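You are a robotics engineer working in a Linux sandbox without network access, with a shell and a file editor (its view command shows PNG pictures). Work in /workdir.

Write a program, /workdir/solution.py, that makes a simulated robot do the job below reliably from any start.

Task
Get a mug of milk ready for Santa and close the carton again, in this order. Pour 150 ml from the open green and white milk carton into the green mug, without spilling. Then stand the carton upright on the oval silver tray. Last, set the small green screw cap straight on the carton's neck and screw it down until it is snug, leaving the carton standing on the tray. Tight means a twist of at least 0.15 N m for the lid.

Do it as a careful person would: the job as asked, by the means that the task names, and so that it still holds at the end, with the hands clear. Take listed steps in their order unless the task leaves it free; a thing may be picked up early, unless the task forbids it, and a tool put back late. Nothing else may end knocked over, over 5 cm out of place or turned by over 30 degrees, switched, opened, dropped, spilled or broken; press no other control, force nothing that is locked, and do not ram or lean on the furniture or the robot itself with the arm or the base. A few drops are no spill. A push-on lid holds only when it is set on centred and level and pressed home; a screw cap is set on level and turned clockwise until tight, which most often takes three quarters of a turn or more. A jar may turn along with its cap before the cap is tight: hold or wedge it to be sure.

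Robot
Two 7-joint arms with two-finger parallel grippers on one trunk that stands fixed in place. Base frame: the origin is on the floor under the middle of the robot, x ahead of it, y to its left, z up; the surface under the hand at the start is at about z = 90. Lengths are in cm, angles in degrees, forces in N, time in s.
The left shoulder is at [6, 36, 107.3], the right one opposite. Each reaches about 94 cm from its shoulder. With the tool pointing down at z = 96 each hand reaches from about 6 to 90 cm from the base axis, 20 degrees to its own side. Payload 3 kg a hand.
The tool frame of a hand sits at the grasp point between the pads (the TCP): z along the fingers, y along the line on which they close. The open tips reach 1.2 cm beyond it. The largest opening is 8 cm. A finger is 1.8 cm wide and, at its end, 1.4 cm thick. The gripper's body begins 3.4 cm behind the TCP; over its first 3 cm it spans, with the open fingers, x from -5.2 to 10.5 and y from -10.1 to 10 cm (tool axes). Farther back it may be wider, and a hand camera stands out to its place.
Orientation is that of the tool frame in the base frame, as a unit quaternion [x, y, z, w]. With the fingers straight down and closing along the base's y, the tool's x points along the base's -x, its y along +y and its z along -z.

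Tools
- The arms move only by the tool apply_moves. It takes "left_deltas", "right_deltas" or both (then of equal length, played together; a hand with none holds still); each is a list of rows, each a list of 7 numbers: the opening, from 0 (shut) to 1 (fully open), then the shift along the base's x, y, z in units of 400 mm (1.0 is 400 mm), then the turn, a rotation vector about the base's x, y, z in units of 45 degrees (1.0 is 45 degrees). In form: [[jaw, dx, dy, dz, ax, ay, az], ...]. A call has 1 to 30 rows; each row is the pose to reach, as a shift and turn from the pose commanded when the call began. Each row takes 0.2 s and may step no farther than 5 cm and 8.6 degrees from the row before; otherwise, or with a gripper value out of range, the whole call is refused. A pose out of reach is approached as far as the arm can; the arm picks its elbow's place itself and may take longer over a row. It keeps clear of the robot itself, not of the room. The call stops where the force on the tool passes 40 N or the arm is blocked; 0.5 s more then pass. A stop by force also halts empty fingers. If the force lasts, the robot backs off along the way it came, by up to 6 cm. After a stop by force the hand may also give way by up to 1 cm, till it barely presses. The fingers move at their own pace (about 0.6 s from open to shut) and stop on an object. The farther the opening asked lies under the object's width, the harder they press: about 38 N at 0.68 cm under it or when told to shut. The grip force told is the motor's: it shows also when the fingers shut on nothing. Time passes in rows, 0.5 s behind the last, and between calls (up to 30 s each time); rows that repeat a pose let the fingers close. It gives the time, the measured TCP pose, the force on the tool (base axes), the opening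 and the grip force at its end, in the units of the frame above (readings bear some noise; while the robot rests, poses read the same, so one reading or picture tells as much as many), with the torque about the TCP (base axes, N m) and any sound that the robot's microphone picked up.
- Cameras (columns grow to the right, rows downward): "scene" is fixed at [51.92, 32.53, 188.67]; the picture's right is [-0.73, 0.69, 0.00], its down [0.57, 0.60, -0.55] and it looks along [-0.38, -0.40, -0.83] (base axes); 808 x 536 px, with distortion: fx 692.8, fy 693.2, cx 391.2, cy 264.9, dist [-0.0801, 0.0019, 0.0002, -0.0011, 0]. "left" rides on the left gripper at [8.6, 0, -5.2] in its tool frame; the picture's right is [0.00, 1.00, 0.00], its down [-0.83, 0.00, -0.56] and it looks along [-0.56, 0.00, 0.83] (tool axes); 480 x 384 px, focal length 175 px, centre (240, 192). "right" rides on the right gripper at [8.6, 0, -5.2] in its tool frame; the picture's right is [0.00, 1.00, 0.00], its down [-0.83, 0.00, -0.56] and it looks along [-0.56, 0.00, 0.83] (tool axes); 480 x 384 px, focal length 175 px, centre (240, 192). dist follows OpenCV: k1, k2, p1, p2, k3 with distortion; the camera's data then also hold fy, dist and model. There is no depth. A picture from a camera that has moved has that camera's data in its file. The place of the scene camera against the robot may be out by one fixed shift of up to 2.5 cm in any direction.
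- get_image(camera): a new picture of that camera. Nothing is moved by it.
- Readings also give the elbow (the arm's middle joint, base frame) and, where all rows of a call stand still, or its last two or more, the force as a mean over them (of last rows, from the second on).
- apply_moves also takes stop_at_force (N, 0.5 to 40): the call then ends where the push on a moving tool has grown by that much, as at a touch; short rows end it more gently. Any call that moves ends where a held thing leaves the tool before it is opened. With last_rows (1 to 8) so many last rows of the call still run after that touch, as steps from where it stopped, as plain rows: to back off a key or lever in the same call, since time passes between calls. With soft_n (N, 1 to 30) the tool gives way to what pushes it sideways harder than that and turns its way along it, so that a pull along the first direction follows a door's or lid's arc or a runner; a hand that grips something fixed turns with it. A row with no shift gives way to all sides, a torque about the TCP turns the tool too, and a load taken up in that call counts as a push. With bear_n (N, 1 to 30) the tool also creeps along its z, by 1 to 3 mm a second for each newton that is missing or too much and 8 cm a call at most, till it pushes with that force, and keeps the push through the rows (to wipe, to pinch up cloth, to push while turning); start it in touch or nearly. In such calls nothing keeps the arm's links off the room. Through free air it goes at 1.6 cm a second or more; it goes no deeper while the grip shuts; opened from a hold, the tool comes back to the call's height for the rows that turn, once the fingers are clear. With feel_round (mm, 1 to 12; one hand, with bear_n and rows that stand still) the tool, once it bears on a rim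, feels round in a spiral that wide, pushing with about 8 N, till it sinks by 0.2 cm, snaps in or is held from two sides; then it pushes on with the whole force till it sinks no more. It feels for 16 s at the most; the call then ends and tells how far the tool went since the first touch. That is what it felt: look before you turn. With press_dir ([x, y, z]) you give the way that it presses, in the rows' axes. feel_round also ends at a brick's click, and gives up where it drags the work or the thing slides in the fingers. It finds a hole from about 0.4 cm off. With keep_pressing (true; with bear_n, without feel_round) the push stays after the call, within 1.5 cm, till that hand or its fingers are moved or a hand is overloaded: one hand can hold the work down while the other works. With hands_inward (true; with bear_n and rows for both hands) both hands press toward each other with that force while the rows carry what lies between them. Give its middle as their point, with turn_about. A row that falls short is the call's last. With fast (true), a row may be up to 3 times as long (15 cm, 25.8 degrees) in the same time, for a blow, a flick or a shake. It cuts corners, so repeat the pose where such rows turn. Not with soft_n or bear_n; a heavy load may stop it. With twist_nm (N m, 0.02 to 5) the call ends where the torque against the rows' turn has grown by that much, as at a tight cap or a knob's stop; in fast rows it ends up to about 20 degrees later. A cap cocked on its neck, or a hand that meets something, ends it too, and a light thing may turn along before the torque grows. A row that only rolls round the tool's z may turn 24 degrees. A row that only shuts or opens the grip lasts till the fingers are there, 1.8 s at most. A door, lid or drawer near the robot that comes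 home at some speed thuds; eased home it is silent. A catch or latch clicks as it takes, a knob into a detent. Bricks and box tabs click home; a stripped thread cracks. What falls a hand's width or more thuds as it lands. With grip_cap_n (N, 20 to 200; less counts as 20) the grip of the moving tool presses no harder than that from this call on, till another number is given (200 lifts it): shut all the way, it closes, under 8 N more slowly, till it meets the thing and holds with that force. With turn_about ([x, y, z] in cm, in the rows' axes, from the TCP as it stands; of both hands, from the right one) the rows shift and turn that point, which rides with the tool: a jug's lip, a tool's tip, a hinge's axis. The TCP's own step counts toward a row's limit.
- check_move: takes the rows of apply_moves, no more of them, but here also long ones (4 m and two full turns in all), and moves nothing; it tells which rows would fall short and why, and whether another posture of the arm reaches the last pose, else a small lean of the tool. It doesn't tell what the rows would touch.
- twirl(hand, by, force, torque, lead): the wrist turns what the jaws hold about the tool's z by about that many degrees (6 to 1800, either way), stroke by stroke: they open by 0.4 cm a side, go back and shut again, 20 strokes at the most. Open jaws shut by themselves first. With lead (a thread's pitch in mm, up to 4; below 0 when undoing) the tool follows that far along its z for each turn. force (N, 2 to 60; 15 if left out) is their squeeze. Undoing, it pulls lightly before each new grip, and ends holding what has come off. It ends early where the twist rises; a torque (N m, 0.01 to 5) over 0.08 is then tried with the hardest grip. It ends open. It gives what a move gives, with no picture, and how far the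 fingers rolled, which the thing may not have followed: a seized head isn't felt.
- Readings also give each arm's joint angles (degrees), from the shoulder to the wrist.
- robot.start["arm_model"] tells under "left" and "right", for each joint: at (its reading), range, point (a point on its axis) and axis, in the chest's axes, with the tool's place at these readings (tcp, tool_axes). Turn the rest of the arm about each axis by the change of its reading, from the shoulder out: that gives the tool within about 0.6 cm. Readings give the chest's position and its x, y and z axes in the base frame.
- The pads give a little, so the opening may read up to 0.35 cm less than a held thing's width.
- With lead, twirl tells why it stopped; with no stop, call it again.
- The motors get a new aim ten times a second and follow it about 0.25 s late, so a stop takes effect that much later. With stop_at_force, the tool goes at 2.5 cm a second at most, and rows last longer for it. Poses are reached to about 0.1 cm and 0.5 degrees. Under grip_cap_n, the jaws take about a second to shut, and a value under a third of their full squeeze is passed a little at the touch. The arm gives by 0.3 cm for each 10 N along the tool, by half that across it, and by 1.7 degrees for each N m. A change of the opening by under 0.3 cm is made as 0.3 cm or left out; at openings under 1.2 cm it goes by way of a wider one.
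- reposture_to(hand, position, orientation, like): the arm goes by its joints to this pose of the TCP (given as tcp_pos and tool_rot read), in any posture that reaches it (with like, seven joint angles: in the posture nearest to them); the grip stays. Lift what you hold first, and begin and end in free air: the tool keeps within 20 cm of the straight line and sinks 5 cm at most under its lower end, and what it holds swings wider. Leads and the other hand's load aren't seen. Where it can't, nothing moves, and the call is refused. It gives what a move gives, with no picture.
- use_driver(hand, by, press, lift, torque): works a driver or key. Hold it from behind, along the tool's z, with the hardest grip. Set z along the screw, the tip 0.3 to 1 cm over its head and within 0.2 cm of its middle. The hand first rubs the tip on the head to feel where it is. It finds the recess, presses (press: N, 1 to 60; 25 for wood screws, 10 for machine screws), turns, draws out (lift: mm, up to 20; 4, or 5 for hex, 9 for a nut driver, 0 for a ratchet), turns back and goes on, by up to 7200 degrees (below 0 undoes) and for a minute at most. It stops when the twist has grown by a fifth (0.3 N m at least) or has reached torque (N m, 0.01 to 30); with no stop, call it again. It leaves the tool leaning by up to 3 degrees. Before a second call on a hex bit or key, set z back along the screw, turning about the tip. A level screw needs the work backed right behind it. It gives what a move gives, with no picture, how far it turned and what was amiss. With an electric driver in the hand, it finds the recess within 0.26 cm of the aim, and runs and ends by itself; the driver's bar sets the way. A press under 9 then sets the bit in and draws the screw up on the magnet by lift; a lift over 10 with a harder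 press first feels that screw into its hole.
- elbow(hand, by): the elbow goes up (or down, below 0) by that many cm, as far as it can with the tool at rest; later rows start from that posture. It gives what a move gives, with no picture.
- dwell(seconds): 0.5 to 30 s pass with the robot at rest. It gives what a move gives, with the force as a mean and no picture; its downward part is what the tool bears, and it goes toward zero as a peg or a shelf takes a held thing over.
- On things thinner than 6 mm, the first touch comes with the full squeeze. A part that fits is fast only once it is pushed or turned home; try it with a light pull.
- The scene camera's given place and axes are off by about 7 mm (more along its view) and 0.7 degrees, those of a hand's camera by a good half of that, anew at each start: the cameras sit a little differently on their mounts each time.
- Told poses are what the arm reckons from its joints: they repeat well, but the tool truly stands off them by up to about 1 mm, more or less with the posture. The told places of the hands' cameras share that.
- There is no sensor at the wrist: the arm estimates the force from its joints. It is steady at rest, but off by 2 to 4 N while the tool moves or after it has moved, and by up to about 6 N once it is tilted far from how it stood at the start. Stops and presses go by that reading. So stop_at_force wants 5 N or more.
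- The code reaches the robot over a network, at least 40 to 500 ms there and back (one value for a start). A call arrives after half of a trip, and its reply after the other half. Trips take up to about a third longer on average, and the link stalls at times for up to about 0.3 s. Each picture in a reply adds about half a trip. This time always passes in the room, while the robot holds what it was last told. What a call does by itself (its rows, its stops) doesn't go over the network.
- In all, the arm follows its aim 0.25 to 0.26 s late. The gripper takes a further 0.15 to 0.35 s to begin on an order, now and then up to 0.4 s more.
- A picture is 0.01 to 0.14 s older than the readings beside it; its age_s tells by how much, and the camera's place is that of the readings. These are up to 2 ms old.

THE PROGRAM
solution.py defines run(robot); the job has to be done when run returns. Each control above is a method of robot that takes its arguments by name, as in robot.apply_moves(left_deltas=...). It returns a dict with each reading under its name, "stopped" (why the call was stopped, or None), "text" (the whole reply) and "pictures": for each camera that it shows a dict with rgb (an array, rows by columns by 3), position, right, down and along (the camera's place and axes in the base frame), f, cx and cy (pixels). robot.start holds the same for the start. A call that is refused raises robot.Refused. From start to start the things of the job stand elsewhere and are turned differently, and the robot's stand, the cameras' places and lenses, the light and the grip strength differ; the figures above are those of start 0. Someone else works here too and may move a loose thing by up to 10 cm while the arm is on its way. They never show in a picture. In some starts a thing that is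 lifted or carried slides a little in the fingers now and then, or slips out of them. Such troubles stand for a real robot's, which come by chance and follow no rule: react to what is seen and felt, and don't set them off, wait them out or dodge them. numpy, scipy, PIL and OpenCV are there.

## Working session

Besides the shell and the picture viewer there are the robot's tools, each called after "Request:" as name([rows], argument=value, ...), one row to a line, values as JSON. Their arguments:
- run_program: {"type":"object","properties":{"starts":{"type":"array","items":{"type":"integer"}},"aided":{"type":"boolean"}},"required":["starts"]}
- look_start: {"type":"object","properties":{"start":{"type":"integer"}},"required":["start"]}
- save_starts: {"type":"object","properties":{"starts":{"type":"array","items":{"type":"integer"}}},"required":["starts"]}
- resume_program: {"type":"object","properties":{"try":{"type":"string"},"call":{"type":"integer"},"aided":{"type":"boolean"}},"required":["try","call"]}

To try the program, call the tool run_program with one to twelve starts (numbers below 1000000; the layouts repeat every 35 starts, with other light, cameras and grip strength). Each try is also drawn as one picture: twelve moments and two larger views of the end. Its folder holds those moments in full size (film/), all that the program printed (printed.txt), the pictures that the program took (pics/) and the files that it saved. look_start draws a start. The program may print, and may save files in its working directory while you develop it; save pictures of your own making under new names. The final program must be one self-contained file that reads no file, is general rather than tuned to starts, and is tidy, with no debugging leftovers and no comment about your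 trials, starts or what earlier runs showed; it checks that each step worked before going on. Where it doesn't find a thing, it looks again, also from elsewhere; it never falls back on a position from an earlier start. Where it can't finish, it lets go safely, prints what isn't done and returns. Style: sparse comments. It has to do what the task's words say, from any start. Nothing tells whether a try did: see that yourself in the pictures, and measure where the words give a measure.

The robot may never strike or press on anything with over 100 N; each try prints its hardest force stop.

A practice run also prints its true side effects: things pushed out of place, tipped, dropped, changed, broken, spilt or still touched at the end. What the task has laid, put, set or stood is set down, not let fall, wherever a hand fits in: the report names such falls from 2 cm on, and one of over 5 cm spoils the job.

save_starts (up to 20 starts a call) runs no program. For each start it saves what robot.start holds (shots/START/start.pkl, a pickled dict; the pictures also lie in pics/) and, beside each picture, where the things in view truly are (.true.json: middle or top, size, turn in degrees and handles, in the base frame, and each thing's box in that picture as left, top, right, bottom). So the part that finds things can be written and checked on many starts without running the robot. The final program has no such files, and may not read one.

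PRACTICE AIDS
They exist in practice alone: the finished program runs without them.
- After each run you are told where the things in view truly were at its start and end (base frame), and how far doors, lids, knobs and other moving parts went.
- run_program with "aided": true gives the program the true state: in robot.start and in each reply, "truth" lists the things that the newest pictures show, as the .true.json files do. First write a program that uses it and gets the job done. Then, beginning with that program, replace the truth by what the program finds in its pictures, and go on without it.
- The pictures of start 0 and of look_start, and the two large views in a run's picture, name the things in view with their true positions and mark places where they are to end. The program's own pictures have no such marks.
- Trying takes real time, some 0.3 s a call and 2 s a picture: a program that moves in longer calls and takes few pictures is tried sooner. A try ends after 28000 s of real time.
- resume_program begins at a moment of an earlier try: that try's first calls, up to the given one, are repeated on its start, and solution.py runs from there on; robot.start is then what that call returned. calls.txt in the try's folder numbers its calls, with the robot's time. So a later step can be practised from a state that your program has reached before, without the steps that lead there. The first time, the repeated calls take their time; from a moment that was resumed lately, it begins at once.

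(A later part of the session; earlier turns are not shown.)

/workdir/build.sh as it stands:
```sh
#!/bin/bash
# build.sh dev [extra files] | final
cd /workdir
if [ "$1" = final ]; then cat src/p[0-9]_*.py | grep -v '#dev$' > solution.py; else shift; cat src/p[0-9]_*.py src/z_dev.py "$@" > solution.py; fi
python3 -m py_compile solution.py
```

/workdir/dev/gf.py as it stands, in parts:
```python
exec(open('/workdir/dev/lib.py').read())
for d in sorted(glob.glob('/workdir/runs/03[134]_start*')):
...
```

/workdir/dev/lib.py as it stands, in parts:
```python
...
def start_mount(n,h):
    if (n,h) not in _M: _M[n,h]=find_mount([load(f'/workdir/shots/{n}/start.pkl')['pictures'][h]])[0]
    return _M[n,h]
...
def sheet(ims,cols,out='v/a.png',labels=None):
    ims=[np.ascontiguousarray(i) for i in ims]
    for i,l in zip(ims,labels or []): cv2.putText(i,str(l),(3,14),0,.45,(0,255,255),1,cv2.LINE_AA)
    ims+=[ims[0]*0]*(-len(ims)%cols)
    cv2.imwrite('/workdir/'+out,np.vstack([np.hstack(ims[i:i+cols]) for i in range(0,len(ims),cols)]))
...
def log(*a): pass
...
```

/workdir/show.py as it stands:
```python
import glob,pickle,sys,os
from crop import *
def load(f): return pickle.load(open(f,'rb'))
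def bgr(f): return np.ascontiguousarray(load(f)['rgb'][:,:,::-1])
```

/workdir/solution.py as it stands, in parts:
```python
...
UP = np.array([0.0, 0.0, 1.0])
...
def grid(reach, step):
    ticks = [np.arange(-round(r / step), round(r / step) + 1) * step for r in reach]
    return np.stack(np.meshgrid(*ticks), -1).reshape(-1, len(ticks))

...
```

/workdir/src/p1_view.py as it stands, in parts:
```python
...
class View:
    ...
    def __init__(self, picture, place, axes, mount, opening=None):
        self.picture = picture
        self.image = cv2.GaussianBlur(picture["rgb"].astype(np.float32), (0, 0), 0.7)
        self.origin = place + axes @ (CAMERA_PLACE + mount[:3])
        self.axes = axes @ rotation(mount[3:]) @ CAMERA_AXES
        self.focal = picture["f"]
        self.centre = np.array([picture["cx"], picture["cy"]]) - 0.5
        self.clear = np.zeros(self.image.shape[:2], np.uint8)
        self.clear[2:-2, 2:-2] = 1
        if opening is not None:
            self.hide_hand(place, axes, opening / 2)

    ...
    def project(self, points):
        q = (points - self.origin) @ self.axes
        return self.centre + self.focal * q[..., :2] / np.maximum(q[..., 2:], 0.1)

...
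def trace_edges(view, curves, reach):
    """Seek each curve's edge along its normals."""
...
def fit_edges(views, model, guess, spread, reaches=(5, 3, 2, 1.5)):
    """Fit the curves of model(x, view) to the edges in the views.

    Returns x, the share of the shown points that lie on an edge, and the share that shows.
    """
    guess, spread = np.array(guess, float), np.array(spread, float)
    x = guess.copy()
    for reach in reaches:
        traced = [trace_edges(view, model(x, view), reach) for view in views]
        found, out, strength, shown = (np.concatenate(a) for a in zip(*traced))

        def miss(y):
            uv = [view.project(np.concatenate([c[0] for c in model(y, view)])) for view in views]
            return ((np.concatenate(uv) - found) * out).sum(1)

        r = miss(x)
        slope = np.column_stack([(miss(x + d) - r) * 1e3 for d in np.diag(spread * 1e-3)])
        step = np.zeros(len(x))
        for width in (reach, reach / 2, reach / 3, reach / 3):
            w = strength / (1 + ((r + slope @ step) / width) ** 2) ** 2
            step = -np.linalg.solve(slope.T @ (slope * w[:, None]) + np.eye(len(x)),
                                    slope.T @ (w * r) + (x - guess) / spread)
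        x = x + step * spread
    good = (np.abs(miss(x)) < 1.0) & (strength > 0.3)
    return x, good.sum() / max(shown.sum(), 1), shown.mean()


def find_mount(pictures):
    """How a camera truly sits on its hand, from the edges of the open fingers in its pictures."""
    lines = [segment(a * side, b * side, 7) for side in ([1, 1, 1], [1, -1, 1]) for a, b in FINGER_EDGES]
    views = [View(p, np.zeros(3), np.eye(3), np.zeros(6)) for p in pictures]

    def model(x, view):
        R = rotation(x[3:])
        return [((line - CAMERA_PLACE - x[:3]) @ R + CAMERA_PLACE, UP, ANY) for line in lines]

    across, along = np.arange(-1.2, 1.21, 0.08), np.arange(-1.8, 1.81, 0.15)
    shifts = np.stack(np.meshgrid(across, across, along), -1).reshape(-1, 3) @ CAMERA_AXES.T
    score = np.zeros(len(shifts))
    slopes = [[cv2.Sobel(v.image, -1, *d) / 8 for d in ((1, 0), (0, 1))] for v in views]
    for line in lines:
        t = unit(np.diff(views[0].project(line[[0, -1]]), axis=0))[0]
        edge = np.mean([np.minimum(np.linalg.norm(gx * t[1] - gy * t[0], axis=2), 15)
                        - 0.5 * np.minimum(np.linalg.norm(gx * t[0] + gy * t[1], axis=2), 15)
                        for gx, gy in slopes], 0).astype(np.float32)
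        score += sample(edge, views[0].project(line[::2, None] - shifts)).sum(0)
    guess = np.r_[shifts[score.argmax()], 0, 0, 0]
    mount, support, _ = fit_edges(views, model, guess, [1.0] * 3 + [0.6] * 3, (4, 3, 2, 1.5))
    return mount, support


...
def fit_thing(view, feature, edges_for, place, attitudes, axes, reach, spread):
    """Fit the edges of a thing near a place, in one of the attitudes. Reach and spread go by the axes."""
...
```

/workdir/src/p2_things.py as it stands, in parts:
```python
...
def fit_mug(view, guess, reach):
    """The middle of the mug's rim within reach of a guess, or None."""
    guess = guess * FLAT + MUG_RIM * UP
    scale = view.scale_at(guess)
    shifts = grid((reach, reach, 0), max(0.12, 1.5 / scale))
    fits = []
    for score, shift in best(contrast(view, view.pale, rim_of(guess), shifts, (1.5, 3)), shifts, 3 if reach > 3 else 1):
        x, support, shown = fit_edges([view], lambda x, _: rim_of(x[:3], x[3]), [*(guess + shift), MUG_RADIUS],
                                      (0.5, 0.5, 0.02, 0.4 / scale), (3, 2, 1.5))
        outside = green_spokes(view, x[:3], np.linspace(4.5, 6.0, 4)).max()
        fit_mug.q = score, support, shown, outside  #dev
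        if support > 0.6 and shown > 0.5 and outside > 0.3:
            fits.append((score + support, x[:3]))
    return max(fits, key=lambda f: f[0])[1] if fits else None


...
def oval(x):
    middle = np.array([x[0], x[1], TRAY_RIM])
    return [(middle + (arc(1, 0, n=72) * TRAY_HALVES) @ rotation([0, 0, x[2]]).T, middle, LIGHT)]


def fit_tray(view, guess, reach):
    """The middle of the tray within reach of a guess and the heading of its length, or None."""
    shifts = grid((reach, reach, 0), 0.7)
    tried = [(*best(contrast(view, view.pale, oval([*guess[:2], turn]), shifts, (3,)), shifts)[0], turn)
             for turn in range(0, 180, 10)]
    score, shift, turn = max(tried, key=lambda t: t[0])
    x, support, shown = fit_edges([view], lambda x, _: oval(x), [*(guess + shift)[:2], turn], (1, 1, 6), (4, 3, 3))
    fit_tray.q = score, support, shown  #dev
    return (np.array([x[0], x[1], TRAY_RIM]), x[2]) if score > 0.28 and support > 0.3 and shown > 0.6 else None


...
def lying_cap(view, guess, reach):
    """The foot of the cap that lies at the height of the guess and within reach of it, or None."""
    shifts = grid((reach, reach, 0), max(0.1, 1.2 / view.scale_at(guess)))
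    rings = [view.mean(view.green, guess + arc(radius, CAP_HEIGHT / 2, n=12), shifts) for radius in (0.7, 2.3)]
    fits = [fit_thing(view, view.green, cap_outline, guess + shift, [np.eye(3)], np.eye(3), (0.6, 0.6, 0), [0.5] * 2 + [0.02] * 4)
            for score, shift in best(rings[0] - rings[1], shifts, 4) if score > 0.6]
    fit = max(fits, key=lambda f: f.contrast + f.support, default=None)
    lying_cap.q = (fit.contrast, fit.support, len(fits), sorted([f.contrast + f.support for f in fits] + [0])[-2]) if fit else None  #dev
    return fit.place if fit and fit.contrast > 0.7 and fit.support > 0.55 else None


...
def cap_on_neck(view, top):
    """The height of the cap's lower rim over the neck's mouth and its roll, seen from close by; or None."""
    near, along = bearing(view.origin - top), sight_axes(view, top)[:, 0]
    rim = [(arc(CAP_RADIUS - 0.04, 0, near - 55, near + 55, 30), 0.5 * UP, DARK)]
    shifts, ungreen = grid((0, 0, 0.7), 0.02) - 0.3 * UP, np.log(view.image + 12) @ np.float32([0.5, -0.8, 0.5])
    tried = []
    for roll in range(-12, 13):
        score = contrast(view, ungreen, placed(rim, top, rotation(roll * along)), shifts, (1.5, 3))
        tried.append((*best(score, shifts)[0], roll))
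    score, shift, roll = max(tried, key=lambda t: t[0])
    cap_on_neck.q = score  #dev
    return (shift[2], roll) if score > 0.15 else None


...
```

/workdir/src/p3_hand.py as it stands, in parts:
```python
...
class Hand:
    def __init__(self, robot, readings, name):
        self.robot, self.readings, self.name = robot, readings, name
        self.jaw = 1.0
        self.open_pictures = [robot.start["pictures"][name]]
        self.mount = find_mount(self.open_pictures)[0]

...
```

```bash
cd /workdir; python3 - <<'E'
def sub(p,pairs):
    s=open(p).read()
    for a,b in pairs:
        assert a in s,(p,a)
        s=s.replace(a,b)
    open(p,'w').write(s)
sub('src/p1_view.py',[
("        self.picture = picture\n","        self.picture = picture  #dev\n"),
("Fit the curves of model(x, view) to","Fit the curves of model(x) to"),
("trace_edges(view, model(x, view), reach)","trace_edges(view, model(x), reach)"),
("""            uv = [view.project(np.concatenate([c[0] for c in model(y, view)])) for view in views]
            return ((np.concatenate(uv) - found) * out).sum(1)
""","""            points = np.concatenate([curve[0] for curve in model(y)])
            return ((np.concatenate([view.project(points) for view in views]) - found) * out).sum(1)
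"""),
("    def model(x, view):","    def model(x):"),
("""    mount, support, _ = fit_edges(views, model, guess, [1.0] * 3 + [0.6] * 3, (4, 3, 2, 1.5))
    return mount, support
""","""    return fit_edges(views, model, guess, [1.0] * 3 + [0.6] * 3, (4, 3, 2, 1.5))[0]
"""),
("lambda x, _:","lambda x:"),
])
sub('src/p2_things.py',[
("lambda x, _: oval(x)","oval"),
("lambda x, _:","lambda x:"),
("""    fits = [fit_thing(view, view.green, cap_outline, guess + shift, [np.eye(3)], np.eye(3), (0.6, 0.6, 0), [0.5] * 2 + [0.02] * 4)
""","""    spread = [0.5] * 2 + [0.02] * 4
    fits = [fit_thing(view, view.green, cap_outline, guess + shift, [np.eye(3)], np.eye(3), (0.6, 0.6, 0), spread)
"""),
("""    shifts, ungreen = grid((0, 0, 0.7), 0.02) - 0.3 * UP, np.log(view.image + 12) @ np.float32([0.5, -0.8, 0.5])
""","""    shifts = grid((0, 0, 0.7), 0.02) - 0.3 * UP
    ungreen = np.log(view.image + 12) @ np.float32([0.5, -0.8, 0.5])
"""),
])
sub('src/p3_hand.py',[("find_mount(self.open_pictures)[0]","find_mount(self.open_pictures)")])
sub('dev/lib.py',[("['pictures'][h]])[0]","['pictures'][h]])")])
s=open('src/p1_view.py').read()
if not s.startswith('\n\n'): open('src/p1_view.py','w').write('\n'+s)
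E
./build.sh final; awk 'length>120{print FILENAME": "FNR": "length}' solution.py; grep -n "#" solution.py; sed -n 88,100p solution.py; cp solution.py final_v1.py
```

```text
29:# ---------------------------------------------------------------- geometry
96:# ---------------------------------------------------------------- pictures
107:# Straight edges of one fully open finger and of the hand's body, in the tool frame.
337:# ---------------------------------------------------------------- the carton
341:# The carton's frame lies in the middle of the neck's mouth: z up, x through a side with a flap.
410:# ---------------------------------------------------------------- the mug, the tray and the cap
539:# ---------------------------------------------------------------- the milk
594:# ---------------------------------------------------------------- the hands
691:# ---------------------------------------------------------------- the job
710:# Spheres that fill a hand, in the tool frame: x, y, z, radius.
762:    # ---- finding things
812:    # ---- handling the carton
936:    # ---- pouring
1080:    # ---- the tray
1114:    # ---- the cap
1290:    # ---- giving up
    return radius * heading(start + (np.arange(n) + 0.5) * (end - start) / n) + z * UP


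def grid(reach, step):
    ticks = [np.arange(-round(r / step), round(r / step) + 1) * step for r in reach]
    return np.stack(np.meshgrid(*ticks), -1).reshape(-1, len(ticks))


# ---------------------------------------------------------------- pictures

GREEN = np.array([-0.8, 0.9, -0.1])
LIGHT = np.array([0.4, 0.7, 0.6])
DARK = np.array([-1.0, -0.2, 0.0])
```

Request:
run_program(starts=[1020,1021,1022,1023,1024,1025,1026,1027,1028,1029,1030,1031])

```text
start 1020: the program ran to its end; ended at 283 s after 204 calls; force stops 0; side effects: none; picture: runs/052_start1020/film.png
truly, at the start (base frame, cm): milk carton middle [28.8, -7.2, 101.6], turned 51.0 degrees; mug middle [31.7, 12.7, 94.7], turned -103.0 degrees; silver tray middle [27.4, -38.8, 91.7], turned -80.0 degrees; table lamp middle [29.9, -59.8, 107.5], turned -90.0 degrees; fir garland middle [58.2, -45.2, 103.3], turned -90.0 degrees; berry sprig middle [40.9, -13.5, 92.7], turned -80.0 degrees
truly, at the end (base frame, cm): milk carton middle [26.9, -36.5, 103.6], turned 80.0 degrees; mug middle [36.1, 6.2, 94.7], turned -100.0 degrees; silver tray middle [27.4, -38.8, 91.7], turned -80.0 degrees; lid middle [26.9, -36.5, 115.0], turned -40.0 degrees; berry sprig middle [40.9, -13.5, 92.7], turned -80.0 degrees; table lamp middle [29.9, -59.8, 107.5], turned -90.0 degrees; left sideboard drawer middle [42.2, 1.4, 76.1], slid to 0.0 (shut 0.0, open 34.0)
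truly, parts that move: left sideboard drawer slides from 0 (shut) to 340 (open) mm: 0 at the start, 0 to 0 on the way, 0 at the end
The mug holds about 146 ml.
Done.

start 1021: the program ran to its end; ended at 332 s after 196 calls; force stops 0; side effects: none; picture: runs/052_start1021/film.png
truly, at the start (base frame, cm): milk carton middle [35.6, 10.3, 101.6], turned 108.0 degrees; mug middle [34.1, 23.7, 94.7], turned 108.0 degrees; silver tray middle [27.4, -33.8, 91.7], turned -80.0 degrees; berry sprig middle [40.9, -8.5, 92.7], turned -80.0 degrees; fir garland middle [58.2, -40.2, 103.3], turned -90.0 degrees
truly, at the end (base frame, cm): milk carton middle [26.9, -31.7, 103.6], turned 80.0 degrees; mug middle [34.1, 23.7, 94.7], turned 108.0 degrees; silver tray middle [27.4, -33.8, 91.7], turned -80.0 degrees; lid middle [26.9, -31.7, 115.0], turned -55.0 degrees; berry sprig middle [40.9, -8.5, 92.7], turned -80.0 degrees; table lamp middle [29.9, -54.8, 107.5], turned -90.0 degrees
truly, parts that move: left sideboard drawer slides from 0 (shut) to 340 (open) mm: 0 at the start, 0 to 0 on the way, 0 at the end
The mug holds about 151 ml.
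Done.

start 1022: the program ran to its end; ended at 292 s after 196 calls; force stops 0; side effects: none; picture: runs/052_start1022/film.png
truly, at the start (base frame, cm): milk carton middle [34.8, -9.2, 101.6], turned -175.0 degrees; mug middle [36.9, 1.9, 94.7], turned 178.0 degrees; silver tray middle [32.4, -43.8, 91.7], turned -80.0 degrees; table lamp middle [34.9, -64.8, 107.5], turned -90.0 degrees
truly, at the end (base frame, cm): milk carton middle [32.0, -40.9, 103.6], turned 170.0 degrees; mug middle [32.4, 8.4, 94.7], turned 179.0 degrees; silver tray middle [32.4, -43.8, 91.7], turned -80.0 degrees; lid middle [32.0, -40.9, 115.0], turned -52.0 degrees; berry sprig middle [45.9, -18.5, 92.7], turned -80.0 degrees; table lamp middle [34.9, -64.8, 107.5], turned -90.0 degrees; left sideboard drawer middle [47.2, -3.6, 76.1], slid to 0.0 (shut 0.0, open 34.0)
truly, parts that move: left sideboard drawer slides from 0 (shut) to 340 (open) mm: 0 at the start, 0 to 0 on the way, 0 at the end; wide sideboard drawer slides from 0 (shut) to 340 (open) mm: 0 at the start, 0 to 0 on the way, 0 at the end
The mug holds about 146 ml.
Done.

start 1023: the program ran to its end; ended at 262 s after 183 calls; force stops 0; side effects: none; picture: runs/052_start1023/film.png
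truly, at the start (base frame, cm): milk carton middle [30.0, -3.0, 101.6], turned -90.0 degrees; mug middle [30.0, 11.8, 94.7], turned 55.0 degrees; silver tray middle [27.4, -33.8, 91.7], turned -80.0 degrees; fir garland middle [58.2, -40.2, 103.3], turned -90.0 degrees; table lamp middle [29.9, -54.8, 107.5], turned -90.0 degrees; berry sprig middle [40.9, -8.5, 92.7], turned -80.0 degrees
truly, at the end (base frame, cm): milk carton middle [26.8, -31.5, 103.6], turned -100.0 degrees; mug middle [30.0, 11.8, 94.7], turned 55.0 degrees; silver tray middle [27.4, -33.8, 91.7], turned -80.0 degrees; lid middle [26.8, -31.5, 115.1], turned -54.0 degrees; berry sprig middle [40.9, -8.5, 92.7], turned -80.0 degrees; table lamp middle [29.9, -54.8, 107.5], turned -90.0 degrees; left sideboard drawer middle [42.2, 6.4, 76.1], slid to 0.0 (shut 0.0, open 34.0)
truly, parts that move: left sideboard drawer slides from 0 (shut) to 340 (open) mm: 0 at the start, 0 to 0 on the way, 0 at the end; wide sideboard drawer slides from 0 (shut) to 340 (open) mm: 0 at the start, 0 to 0 on the way, 0 at the end
The mug holds about 155 ml.
Done.

start 1024: the program ran to its end; ended at 307 s after 228 calls; force stops 0; side effects: none; picture: runs/052_start1024/film.png
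truly, at the start (base frame, cm): milk carton middle [26.9, -4.1, 101.6], turned 5.0 degrees; mug middle [27.2, 11.0, 94.7], turned 121.0 degrees; silver tray middle [27.4, -33.8, 91.7], turned -80.0 degrees; fir garland middle [58.2, -40.2, 103.3], turned -90.0 degrees; table lamp middle [29.9, -54.8, 107.5], turned -90.0 degrees; berry sprig middle [40.9, -8.5, 92.7], turned -80.0 degrees
truly, at the end (base frame, cm): milk carton middle [26.9, -31.4, 103.6], turned -10.0 degrees; mug middle [30.5, 2.8, 94.7], turned 119.0 degrees; silver tray middle [27.4, -33.8, 91.7], turned -80.0 degrees; lid middle [26.9, -31.4, 115.0], turned -53.0 degrees; berry sprig middle [40.9, -8.5, 92.7], turned -80.0 degrees; table lamp middle [29.9, -54.8, 107.5], turned -90.0 degrees
truly, parts that move: left sideboard drawer slides from 0 (shut) to 340 (open) mm: 0 at the start, 0 to 0 on the way, 0 at the end
The mug holds about 148 ml.
Done.

start 1025: the program ran to its end; ended at 237 s after 197 calls; force stops 0; side effects: none; picture: runs/052_start1025/film.png
truly, at the start (base frame, cm): milk carton middle [25.3, -4.9, 101.6], turned -133.0 degrees; mug middle [31.2, 24.0, 94.7], turned 46.0 degrees; silver tray middle [27.4, -33.8, 91.7], turned -80.0 degrees; fir garland middle [58.2, -40.2, 103.3], turned -90.0 degrees; berry sprig middle [40.9, -8.5, 92.7], turned -80.0 degrees
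truly, at the end (base frame, cm): milk carton middle [27.1, -31.8, 103.6], turned -100.0 degrees; mug middle [31.2, 24.0, 94.7], turned 46.0 degrees; silver tray middle [27.4, -33.8, 91.7], turned -80.0 degrees; lid middle [27.1, -31.8, 115.0], turned -53.0 degrees; berry sprig middle [40.9, -8.5, 92.7], turned -80.0 degrees; table lamp middle [29.9, -54.8, 107.5], turned -90.0 degrees
truly, parts that move: left sideboard drawer slides from 0 (shut) to 340 (open) mm: 0 at the start, 0 to 0 on the way, 0 at the end
The mug holds about 148 ml.
Done.

start 1026: the program ran to its end; ended at 249 s after 232 calls; force stops 0; side effects: none; picture: runs/052_start1026/film.png
truly, at the start (base frame, cm): milk carton middle [27.3, -6.7, 101.6], turned -104.0 degrees; mug middle [32.7, 18.7, 94.7], turned 151.0 degrees; silver tray middle [27.4, -38.8, 91.7], turned -80.0 degrees; fir garland middle [58.2, -45.2, 103.3], turned -90.0 degrees; table lamp middle [29.9, -59.8, 107.5], turned -90.0 degrees; berry sprig middle [40.9, -13.5, 92.7], turned -80.0 degrees
truly, at the end (base frame, cm): milk carton middle [26.8, -36.8, 103.6], turned -100.0 degrees; mug middle [30.3, 9.6, 94.7], turned 153.0 degrees; silver tray middle [27.4, -38.8, 91.7], turned -80.0 degrees; berry sprig middle [40.9, -13.5, 92.7], turned -80.0 degrees; lid middle [25.4, -17.5, 90.5], turned -87.0 degrees; left sideboard drawer middle [42.2, 1.4, 76.1], slid to 0.0 (shut 0.0, open 34.0)
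truly, parts that move: left sideboard drawer slides from 0 (shut) to 340 (open) mm: 0 at the start, 0 to 0 on the way, 0 at the end; wide sideboard drawer slides from 0 (shut) to 340 (open) mm: 0 at the start, 0 to 0 on the way, 0 at the end
The mug holds about 150 ml.
Stopped: the cap would not go onto the neck. Not done: screw the cap on.

start 1027: the program ran to its end; ended at 286 s after 193 calls; force stops 0; side effects: none; picture: runs/052_start1027/film.png
truly, at the start (base frame, cm): milk carton middle [32.7, -10.0, 101.6], turned 8.0 degrees; mug middle [37.3, 14.5, 94.7], turned -33.0 degrees; silver tray middle [32.4, -43.8, 91.7], turned -80.0 degrees; table lamp middle [34.9, -64.8, 107.5], turned -90.0 degrees; fir garland middle [63.2, -50.2, 103.3], turned -90.0 degrees; berry sprig middle [45.9, -18.5, 92.7], turned -80.0 degrees
truly, at the end (base frame, cm): milk carton middle [31.9, -41.1, 103.6], turned -10.0 degrees; mug middle [37.3, 14.5, 94.7], turned -33.0 degrees; silver tray middle [32.4, -43.8, 91.7], turned -80.0 degrees; lid middle [31.9, -41.1, 115.1], turned -54.0 degrees; berry sprig middle [45.9, -18.5, 92.7], turned -80.0 degrees; table lamp middle [34.9, -64.8, 107.5], turned -90.0 degrees; left sideboard drawer middle [47.2, -3.6, 76.1], slid to 0.0 (shut 0.0, open 34.0)
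truly, parts that move: left sideboard drawer slides from 0 (shut) to 340 (open) mm: 0 at the start, 0 to 0 on the way, 0 at the end; lamp knob turns from 0 (shut) to 90 (open) degrees: 90 at the start, 90 to 90 on the way, 90 at the end; wide sideboard drawer slides from 0 (shut) to 340 (open) mm: 0 at the start, 0 to 0 on the way, 0 at the end
The mug holds about 148 ml.
Done.

start 1028: the program ran to its end; ended at 316 s after 202 calls; force stops 0; side effects: none; picture: runs/052_start1028/film.png
truly, at the start (base frame, cm): milk carton middle [28.0, -7.3, 101.6], turned -128.0 degrees; mug middle [32.5, 11.2, 94.7], turned 136.0 degrees; silver tray middle [27.4, -38.8, 91.7], turned -80.0 degrees; table lamp middle [29.9, -59.8, 107.5], turned -90.0 degrees; fir garland middle [58.2, -45.2, 103.3], turned -90.0 degrees; berry sprig middle [40.9, -13.5, 92.7], turned -80.0 degrees
truly, at the end (base frame, cm): milk carton middle [26.7, -36.6, 103.6], turned -100.0 degrees; mug middle [40.3, 10.6, 94.7], turned 136.0 degrees; silver tray middle [27.4, -38.8, 91.7], turned -80.0 degrees; lid middle [26.7, -36.6, 115.1], turned -38.0 degrees; berry sprig middle [40.9, -13.5, 92.7], turned -80.0 degrees; table lamp middle [29.9, -59.8, 107.5], turned -90.0 degrees; left sideboard drawer middle [42.2, 1.4, 76.1], slid to 0.0 (shut 0.0, open 34.0)
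truly, parts that move: left sideboard drawer slides from 0 (shut) to 340 (open) mm: 0 at the start, 0 to 0 on the way, 0 at the end; wide sideboard drawer slides from 0 (shut) to 340 (open) mm: 0 at the start, 0 to 0 on the way, 0 at the end
The mug holds about 150 ml.
Done.

start 1029: the program ran to its end; ended at 273 s after 188 calls; force stops 0; side effects: none; picture: runs/052_start1029/film.png
truly, at the start (base frame, cm): milk carton middle [23.9, -1.7, 101.6], turned -93.0 degrees; mug middle [32.3, 19.4, 94.7], turned -41.0 degrees; silver tray middle [27.4, -33.8, 91.7], turned -80.0 degrees; table lamp middle [29.9, -54.8, 107.5], turned -90.0 degrees
truly, at the end (base frame, cm): milk carton middle [26.9, -31.8, 103.6], turned -100.0 degrees; mug middle [32.3, 19.4, 94.7], turned -41.0 degrees; silver tray middle [27.4, -33.8, 91.7], turned -80.0 degrees; lid middle [26.9, -31.8, 115.0], turned -54.0 degrees; berry sprig middle [40.9, -8.5, 92.7], turned -80.0 degrees; table lamp middle [29.9, -54.8, 107.5], turned -90.0 degrees; left sideboard drawer middle [42.2, 6.4, 76.1], slid to 0.0 (shut 0.0, open 34.0)
truly, parts that move: left sideboard drawer slides from 0 (shut) to 340 (open) mm: 0 at the start, 0 to 0 on the way, 0 at the end; wide sideboard drawer slides from 0 (shut) to 340 (open) mm: 0 at the start, 0 to 0 on the way, 0 at the end
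The mug holds about 150 ml.
Done.

start 1030: the program ran to its end; ended at 228 s after 198 calls; force stops 0; side effects: none; picture: runs/052_start1030/film.png
truly, at the start (base frame, cm): milk carton middle [28.2, -8.2, 101.6], turned -121.0 degrees; mug middle [33.0, 5.0, 94.7], turned -135.0 degrees; silver tray middle [27.4, -38.8, 91.7], turned -80.0 degrees; table lamp middle [29.9, -59.8, 107.5], turned -90.0 degrees; fir garland middle [58.2, -45.2, 103.3], turned -90.0 degrees; berry sprig middle [40.9, -13.5, 92.7], turned -80.0 degrees
truly, at the end (base frame, cm): milk carton middle [26.7, -36.8, 103.6], turned -99.0 degrees; mug middle [33.0, 5.0, 94.7], turned -135.0 degrees; silver tray middle [27.4, -38.8, 91.7], turned -80.0 degrees; lid middle [26.7, -36.8, 115.0], turned -40.0 degrees; berry sprig middle [40.9, -13.5, 92.7], turned -80.0 degrees; table lamp middle [29.9, -59.8, 107.5], turned -90.0 degrees; left sideboard drawer middle [42.2, 1.4, 76.1], slid to 0.0 (shut 0.0, open 34.0)
truly, parts that move: left sideboard drawer slides from 0 (shut) to 340 (open) mm: 0 at the start, 0 to 0 on the way, 0 at the end; wide sideboard drawer slides from 0 (shut) to 340 (open) mm: 0 at the start, 0 to 0 on the way, 0 at the end
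The mug holds about 151 ml.
Done.

start 1031: the program ran to its end; ended at 253 s after 203 calls; force stops 0; side effects: none; picture: runs/052_start1031/film.png
truly, at the start (base frame, cm): milk carton middle [26.6, -1.0, 101.6], turned 101.0 degrees; mug middle [32.9, 12.5, 94.7], turned 160.0 degrees; silver tray middle [27.4, -38.8, 91.7], turned -80.0 degrees; berry sprig middle [40.9, -13.5, 92.7], turned -80.0 degrees
truly, at the end (base frame, cm): milk carton middle [26.9, -37.1, 103.6], turned 78.0 degrees; mug middle [32.9, 12.5, 94.7], turned 160.0 degrees; silver tray middle [27.4, -38.8, 91.7], turned -80.0 degrees; lid middle [26.9, -37.1, 115.0], turned -40.0 degrees; berry sprig middle [40.9, -13.5, 92.7], turned -80.0 degrees; table lamp middle [29.9, -59.8, 107.5], turned -90.0 degrees; left sideboard drawer middle [42.2, 1.4, 76.1], slid to 0.0 (shut 0.0, open 34.0)
truly, parts that move: left sideboard drawer slides from 0 (shut) to 340 (open) mm: 0 at the start, 0 to 0 on the way, 0 at the end; wide sideboard drawer slides from 0 (shut) to 340 (open) mm: 0 at the start, 0 to 0 on the way, 0 at the end
The mug holds about 151 ml.
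Done.
```

```bash
cd /workdir; ls runs/052_start1026/pics | grep png | tail -42 | tr '\n' ' '; tail -75 runs/052_start1026/calls.txt | awk '{printf "%s:%s:%s ", $1,$2,$4}'; cat runs/052_start1026/pics/$(ls runs/052_start1026/pics | grep json | tail -1)
```

```text
147_right.png 149_right.png 151_right.png 153_right.png 156_right.png 158_right.png 160_right.png 162_right.png 164_right.png 166_right.png 168_right.png 170_right.png 173_right.png 175_right.png 177_right.png 179_right.png 183_right.png 190_right.png 193_left.png 194_right.png 196_left.png 204_right.png 207_right.png 210_right.png 215_right.png 222_right.png 224_left.png 226_left.png 228_left.png 233_left.png 235_left.png 236_right.png 238_left.png 239_right.png 241_left.png 243_left.png 244_right.png 246_left.png 247_right.png 249_left.png 251_left.png 252_right.png 158:137.9:apply_moves 159:141.5:dwell 160:141.6:get_image 161:145.8:apply_moves 162:147.8:apply_moves 163:151.4:apply_moves 164:155.4:apply_moves 165:158.6:apply_moves 166:158.6:get_image 167:162.5:apply_moves 168:162.6:get_image 169:162.8:get_image 170:165.5:apply_moves 171:165.6:get_image 172:169.8:apply_moves 173:173.1:apply_moves 174:174.9:apply_moves 175:176.9:apply_moves 176:180.1:apply_moves 177:182.2:apply_moves 178:182.3:get_image 179:185.1:apply_moves 180:185.2:get_image 181:185.3:check_move 182:187.5:apply_moves 183:187.6:get_image 184:189.6:apply_moves 185:193.6:apply_moves 186:194.3:apply_moves 187:194.4:get_image 188:195.3:apply_moves 189:197.2:apply_moves 190:199.4:apply_moves 191:202.4:apply_moves 192:205.2:apply_moves 193:205.3:get_image 194:207.9:apply_moves 195:208.2:get_image 196:209.8:apply_moves 197:209.9:get_image 198:211.3:apply_moves 199:211.4:get_image 200:213.3:apply_moves 201:215.1:apply_moves 202:216.6:apply_moves 203:216.7:get_image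 204:218.3:apply_moves 205:218.4:get_image 206:218.6:get_image 207:219.4:apply_moves 208:219.5:get_image 209:219.6:get_image 210:220.4:apply_moves 211:220.5:get_image 212:222.2:apply_moves 213:222.3:get_image 214:222.4:get_image 215:223.2:apply_moves 216:223.3:get_image 217:223.4:get_image 218:224.3:apply_moves 219:224.3:get_image 220:226.0:apply_moves 221:226.1:get_image 222:226.2:get_image 223:227.8:apply_moves 224:229.2:apply_moves 225:231.0:apply_moves 226:233.0:apply_moves 227:236.2:apply_moves 228:238.9:apply_moves 229:241.9:apply_moves 230:244.4:apply_moves 231:246.2:apply_moves 232:249.4:apply_moves {"position": [19.62, -35.33, 124.75], "right": [0.1743, 0.9847, 0.0024], "down": [0.9247, -0.1645, 0.3434], "along": [0.3385, -0.0576, -0.9391], "f": 174.7, "cx": 240.0, "cy": 192.0, "age_s": 0.068}
```

View /workdir/runs/052_start1026/film.png

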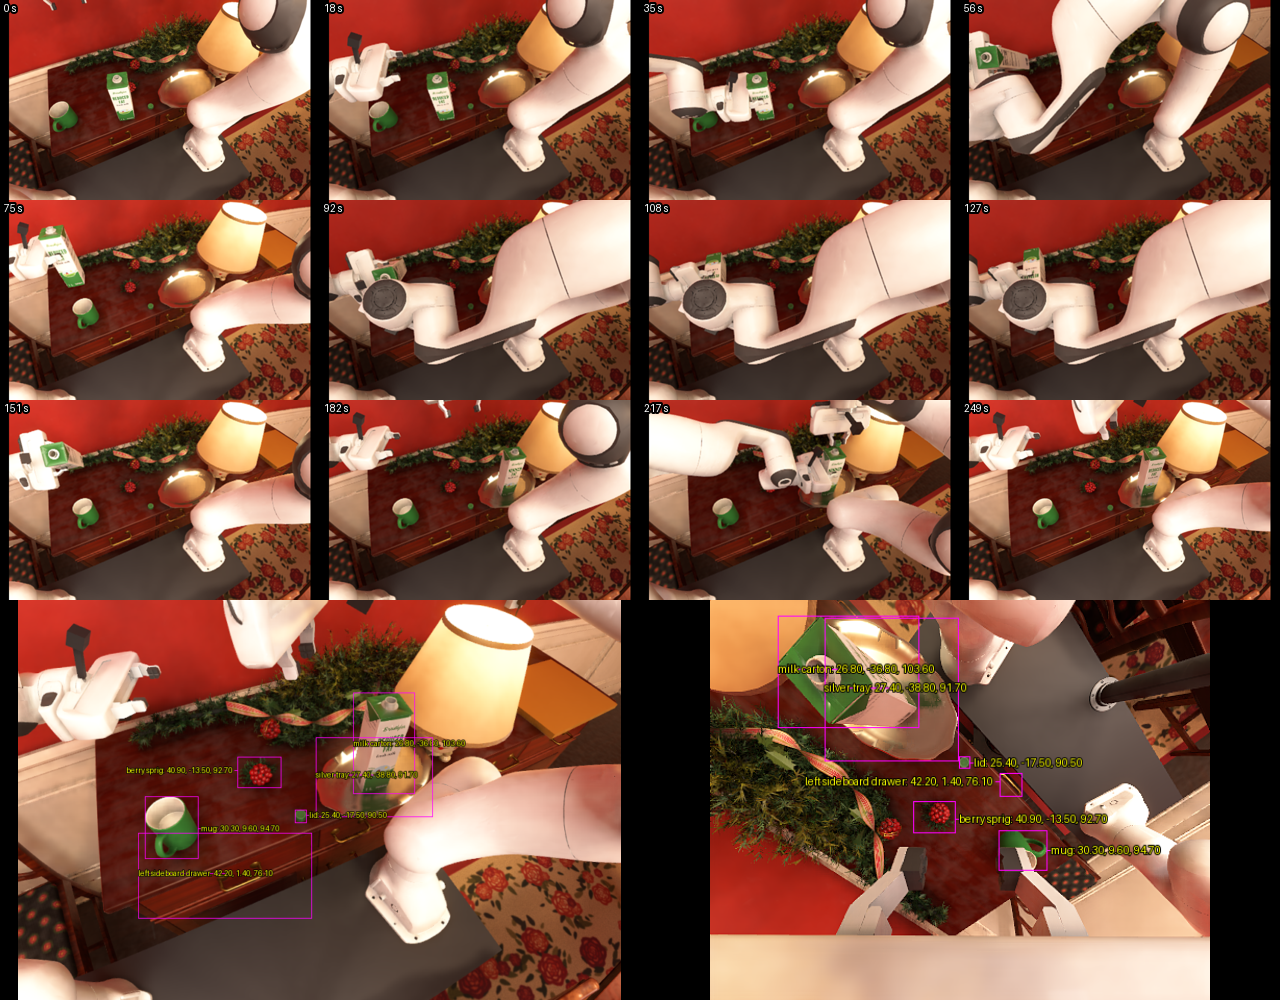

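```bash
cd /workdir/dev; cat > g9.py <<'E'
from lib import *
D='/workdir/runs/052_start1026/pics/'
ims=[];lab=[]
for n in '210_right 215_right 222_right 233_left 235_left 236_right 251_left 252_right'.split():
    im=cv2.imread(D+n+'.png'); ims.append(im); lab.append(n)
sheet(ims,4,labels=lab)
E
python3 g9.py
```

```text
(no output)
```

View /workdir/v/a.png

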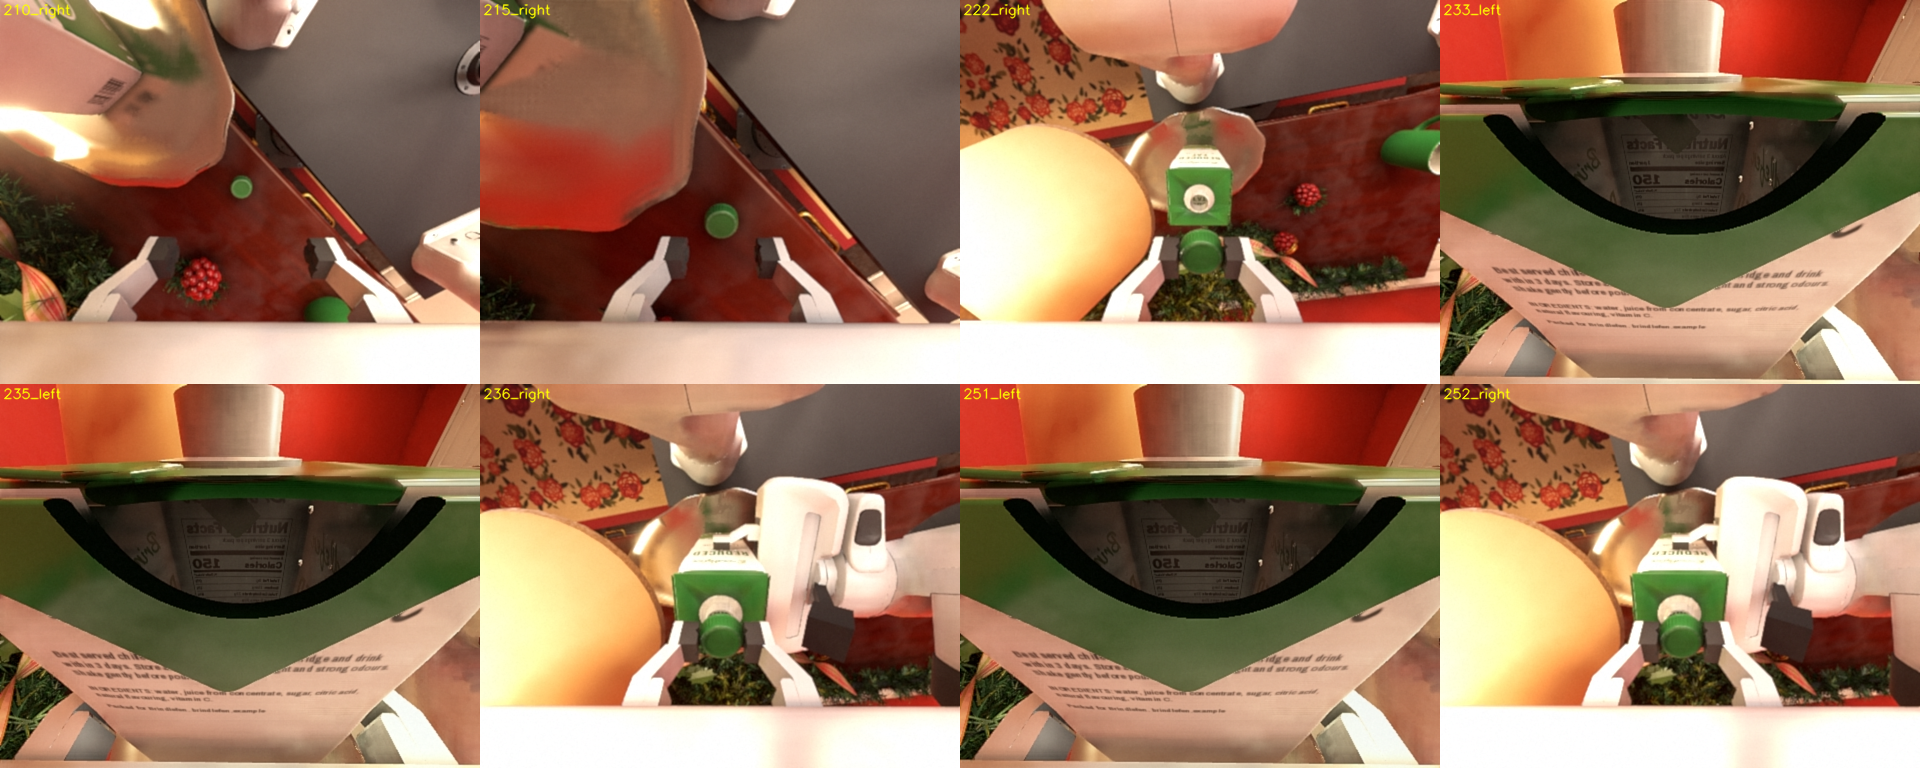

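```bash
cd /workdir/dev; cat > g10.py <<'E'
from lib import *
import json
def pic(f):
    P=json.load(open(f[:-4]+'.json')); P['rgb']=cv2.imread(f)[:,:,::-1].copy(); return P
rows=[]
for d in sorted(glob.glob('/workdir/runs/05[12]_start*')+glob.glob('/workdir/runs/04[67]_start*')):
    o=[]
    for h in('left','right'):
        fs=sorted(glob.glob(d+f'/pics/*_{h}.png'))[:2]
        o.append(find_mount([pic(f) for f in fs]))
    rows.append(np.r_[o[0],o[1]]); print(d[-13:],np.round(o[0],2),np.round(o[1],2),pic(fs[0])['f'])
R=np.array(rows); print(R.std(0),R.min(0),R.max(0))
E
python3 g10.py
```

```text
/046_start121 [ 0.29  0.16  0.09  0.22 -0.12 -0.11] [-0.16 -0.07 -0.13 -0.39  0.37  0.02] 174.7
/046_start163 [-0.15 -0.01 -0.04  0.23  0.37 -0.03] [ 0.18  0.26  0.01  0.13  0.21 -0.12] 174.7
/046_start167 [ 0.06 -0.11  0.2   0.02 -0.12 -0.34] [ 0.67  0.02 -0.62 -0.21 -0.06 -0.24] 174.7
s/046_start17 [ 0.41  0.19 -0.47  0.29  0.09 -0.03] [-0.18  0.32 -0.03  0.19  0.29 -0.08] 174.7
/046_start171 [ 0.59  0.34 -0.46 -0.02 -0.26  0.05] [ 0.34 -0.1  -0.44 -0.18  0.12  0.11] 174.7
/046_start175 [ 0.35  0.11 -0.83 -0.24 -0.02 -0.08] [ 0.74  0.1  -0.56 -0.02  0.13 -0.32] 174.7
/046_start183 [ 0.4   0.36 -0.35 -0.15 -0.22  0.27] [-0.35  0.03  0.57 -0.46 -0.15  0.06] 174.7
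ns/046_start2 [-0.36 -0.02  0.38 -0.1   0.04 -0.03] [ 0.3   0.3   0.3   0.32 -0.39  0.08] 174.7
/046_start200 [-0.1   0.45 -0.37  0.13 -0.5  -0.02] [ 0.13 -0.29  0.46 -0.59  0.2   0.07] 174.7
/046_start201 [-0.62 -0.23  0.67  0.14 -0.24  0.17] [-0.59 -0.06  0.85 -0.09  0.23  0.  ] 174.7
/046_start202 [ 0.09  0.24 -0.47  0.06 -0.37  0.08] [-0.32 -0.18  0.41 -0.48 -0.07 -0.13] 174.7
/046_start203 [-0.08 -0.12 -0.    0.06  0.19 -0.34] [-0.37 -0.15  0.88  0.08  0.03 -0.22] 174.7
/047_start300 [-0.25 -0.17 -0.23 -0.01 -0.59 -0.04] [ 0.47  0.08 -0.76 -0.02  0.22 -0.16] 174.7
/047_start301 [-0.07  0.18  0.26 -0.01  0.04 -0.2 ] [-0.39 -0.07 -0.36 -0.22  0.22 -0.15] 174.7
/047_start302 [-0.25  0.1  -0.12  0.22 -0.03 -0.04] [-0.04 -0.43  0.73  0.35 -0.09  0.  ] 174.7
/047_start303 [ 0.21  0.   -0.34 -0.19  0.36  0.17] [-0.07  0.22  0.36  0.09  0.2  -0.24] 174.7
/047_start304 [-0.21  0.08 -0.18  0.02 -0.07 -0.11] [-0.57  0.05  0.15  0.04  0.15 -0.34] 174.7
/047_start305 [-0.39  0.22  0.12 -0.02  0.05 -0.22] [-0.24  0.13  0.2   0.09 -0.03  0.07] 174.7
/047_start306 [-0.51 -0.24  0.12 -0.31 -0.16  0.21] [-0.47  0.09  0.92 -0.22  0.55 -0.04] 174.7
/047_start307 [ 0.33  0.29 -0.38 -0.09 -0.11  0.09] [ 0.04  0.23 -0.14 -0.19 -0.11  0.01] 174.7
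/047_start308 [-0.59  0.02  0.1   0.15 -0.4  -0.26] [-0.27  0.01  0.65 -0.02 -0.04  0.14] 174.7
/047_start309 [-0.15 -0.41 -0.1  -0.03 -0.36  0.15] [ 0.6  -0.04 -0.67  0.38  0.09 -0.2 ] 174.7
/047_start310 [ 0.4  -0.1  -0.13 -0.22 -0.04  0.11] [-0.25  0.16 -0.03 -0.11 -0.18  0.07] 174.7
/047_start311 [-0.15  0.21  0.52 -0.1  -0.31  0.12] [ 0.53 -0.32 -0.11  0.2  -0.02 -0.28] 174.7
/051_start300 [-0.25 -0.17 -0.23 -0.01 -0.59 -0.04] [ 0.47  0.08 -0.76 -0.02  0.23 -0.16] 174.7
/051_start303 [ 0.22  0.   -0.34 -0.19  0.36  0.18] [-0.07  0.22  0.36  0.09  0.21 -0.23] 174.7
/051_start305 [-0.39  0.21  0.12 -0.03  0.05 -0.23] [-0.25  0.13  0.2   0.08 -0.01  0.05] 174.7
/051_start308 [-0.59  0.02  0.1   0.16 -0.41 -0.26] [-0.27  0.01  0.65 -0.02 -0.03  0.13] 174.7
/051_start312 [-0.07  0.07  0.31  0.28 -0.28 -0.11] [-0.25 -0.42  0.26 -0.16 -0.01 -0.17] 174.7
/051_start313 [ 0.37  0.28 -0.25 -0.29  0.25 -0.  ] [-0.28 -0.06 -0.27  0.17  0.43 -0.07] 174.7
/051_start314 [-0.03 -0.02  0.47  0.    0.1  -0.19] [-0.3   0.46  0.28 -0.14 -0.36 -0.06] 174.7
/051_start315 [-0.38 -0.05  1.09 -0.25 -0.32 -0.12] [-0.59 -0.15  0.49 -0.54 -0.11  0.19] 174.7
/051_start316 [-0.72  0.17  0.47 -0.01  0.11  0.4 ] [ 0.17  0.13 -0.03 -0.25 -0.49  0.07] 174.7
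/051_start317 [ 0.39  0.21 -0.33  0.01  0.18 -0.49] [-0.64 -0.22  0.24  0.32 -0.08  0.05] 174.7
/051_start318 [0.03 0.27 0.28 0.06 0.18 0.04] [ 0.2  -0.25 -0.3   0.1  -0.13  0.23] 174.7
/051_start319 [ 0.17 -0.2  -0.63  0.03 -0.37 -0.07] [-0.29 -0.26 -0.35  0.19 -0.14 -0.1 ] 174.7
052_start1020 [-0.09 -0.54  0.04  0.09 -0.03 -0.11] [-0.23  0.06 -0.29 -0.16  0.33 -0.03] 174.7
052_start1021 [ 0.07 -0.26 -0.26  0.02 -0.09 -0.27] [ 0.11  0.22 -0.62  0.16  0.3  -0.03] 174.7
052_start1022 [-0.31  0.08  0.44 -0.26  0.03  0.11] [ 0.49  0.05 -0.59  0.14  0.25  0.2 ] 174.7
052_start1023 [ 0.43 -0.05 -0.37  0.25 -0.12 -0.16] [-0.34 -0.05  0.36 -0.13 -0.09 -0.01] 174.7
052_start1024 [-0.76 -0.03  0.87  0.17 -0.37 -0.25] [-0.08  0.13 -0.05 -0.49  0.49 -0.19] 174.7
052_start1025 [-0.24 -0.27  0.57  0.04  0.12  0.25] [-0.18  0.02 -0.39 -0.16 -0.09  0.09] 174.7
052_start1026 [-1.03  0.22  0.84  0.41 -0.04  0.26] [ 0.21 -0.06 -0.71  0.3  -0.41 -0.04] 174.7
052_start1027 [-0.28 -0.02  0.8   0.18 -0.26 -0.17] [-0.2   0.35  0.64  0.14 -0.46 -0.4 ] 174.7
052_start1028 [ 0.39 -0.29 -0.22  0.03 -0.17  0.08] [ 0.09  0.32 -0.21 -0.24  0.01 -0.14] 174.7
052_start1029 [-0.19  0.3   0.16  0.29 -0.13  0.04] [ 0.3   0.2  -0.58  0.16  0.02 -0.41] 174.7
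052_start1030 [ 0.05  0.37  0.1  -0.27 -0.28  0.14] [ 0.1  -0.46 -0.45  0.02 -0.34  0.06] 174.7
052_start1031 [-0.36 -0.05  0.12  0.29 -0.08 -0.09] [ 0.02 -0.19  0.04  0.05  0.45  0.43] 174.7
[0.364 0.215 0.418 0.175 0.236 0.184 0.348 0.212 0.476 0.239 0.249 0.171] [-1.029 -0.537 -0.829 -0.312 -0.595 -0.487 -0.642 -0.464 -0.764 -0.591 -0.492 -0.414] [0.587 0.448 1.088 0.405 0.368 0.397 0.738 0.458 0.923 0.375 0.551 0.434]
```

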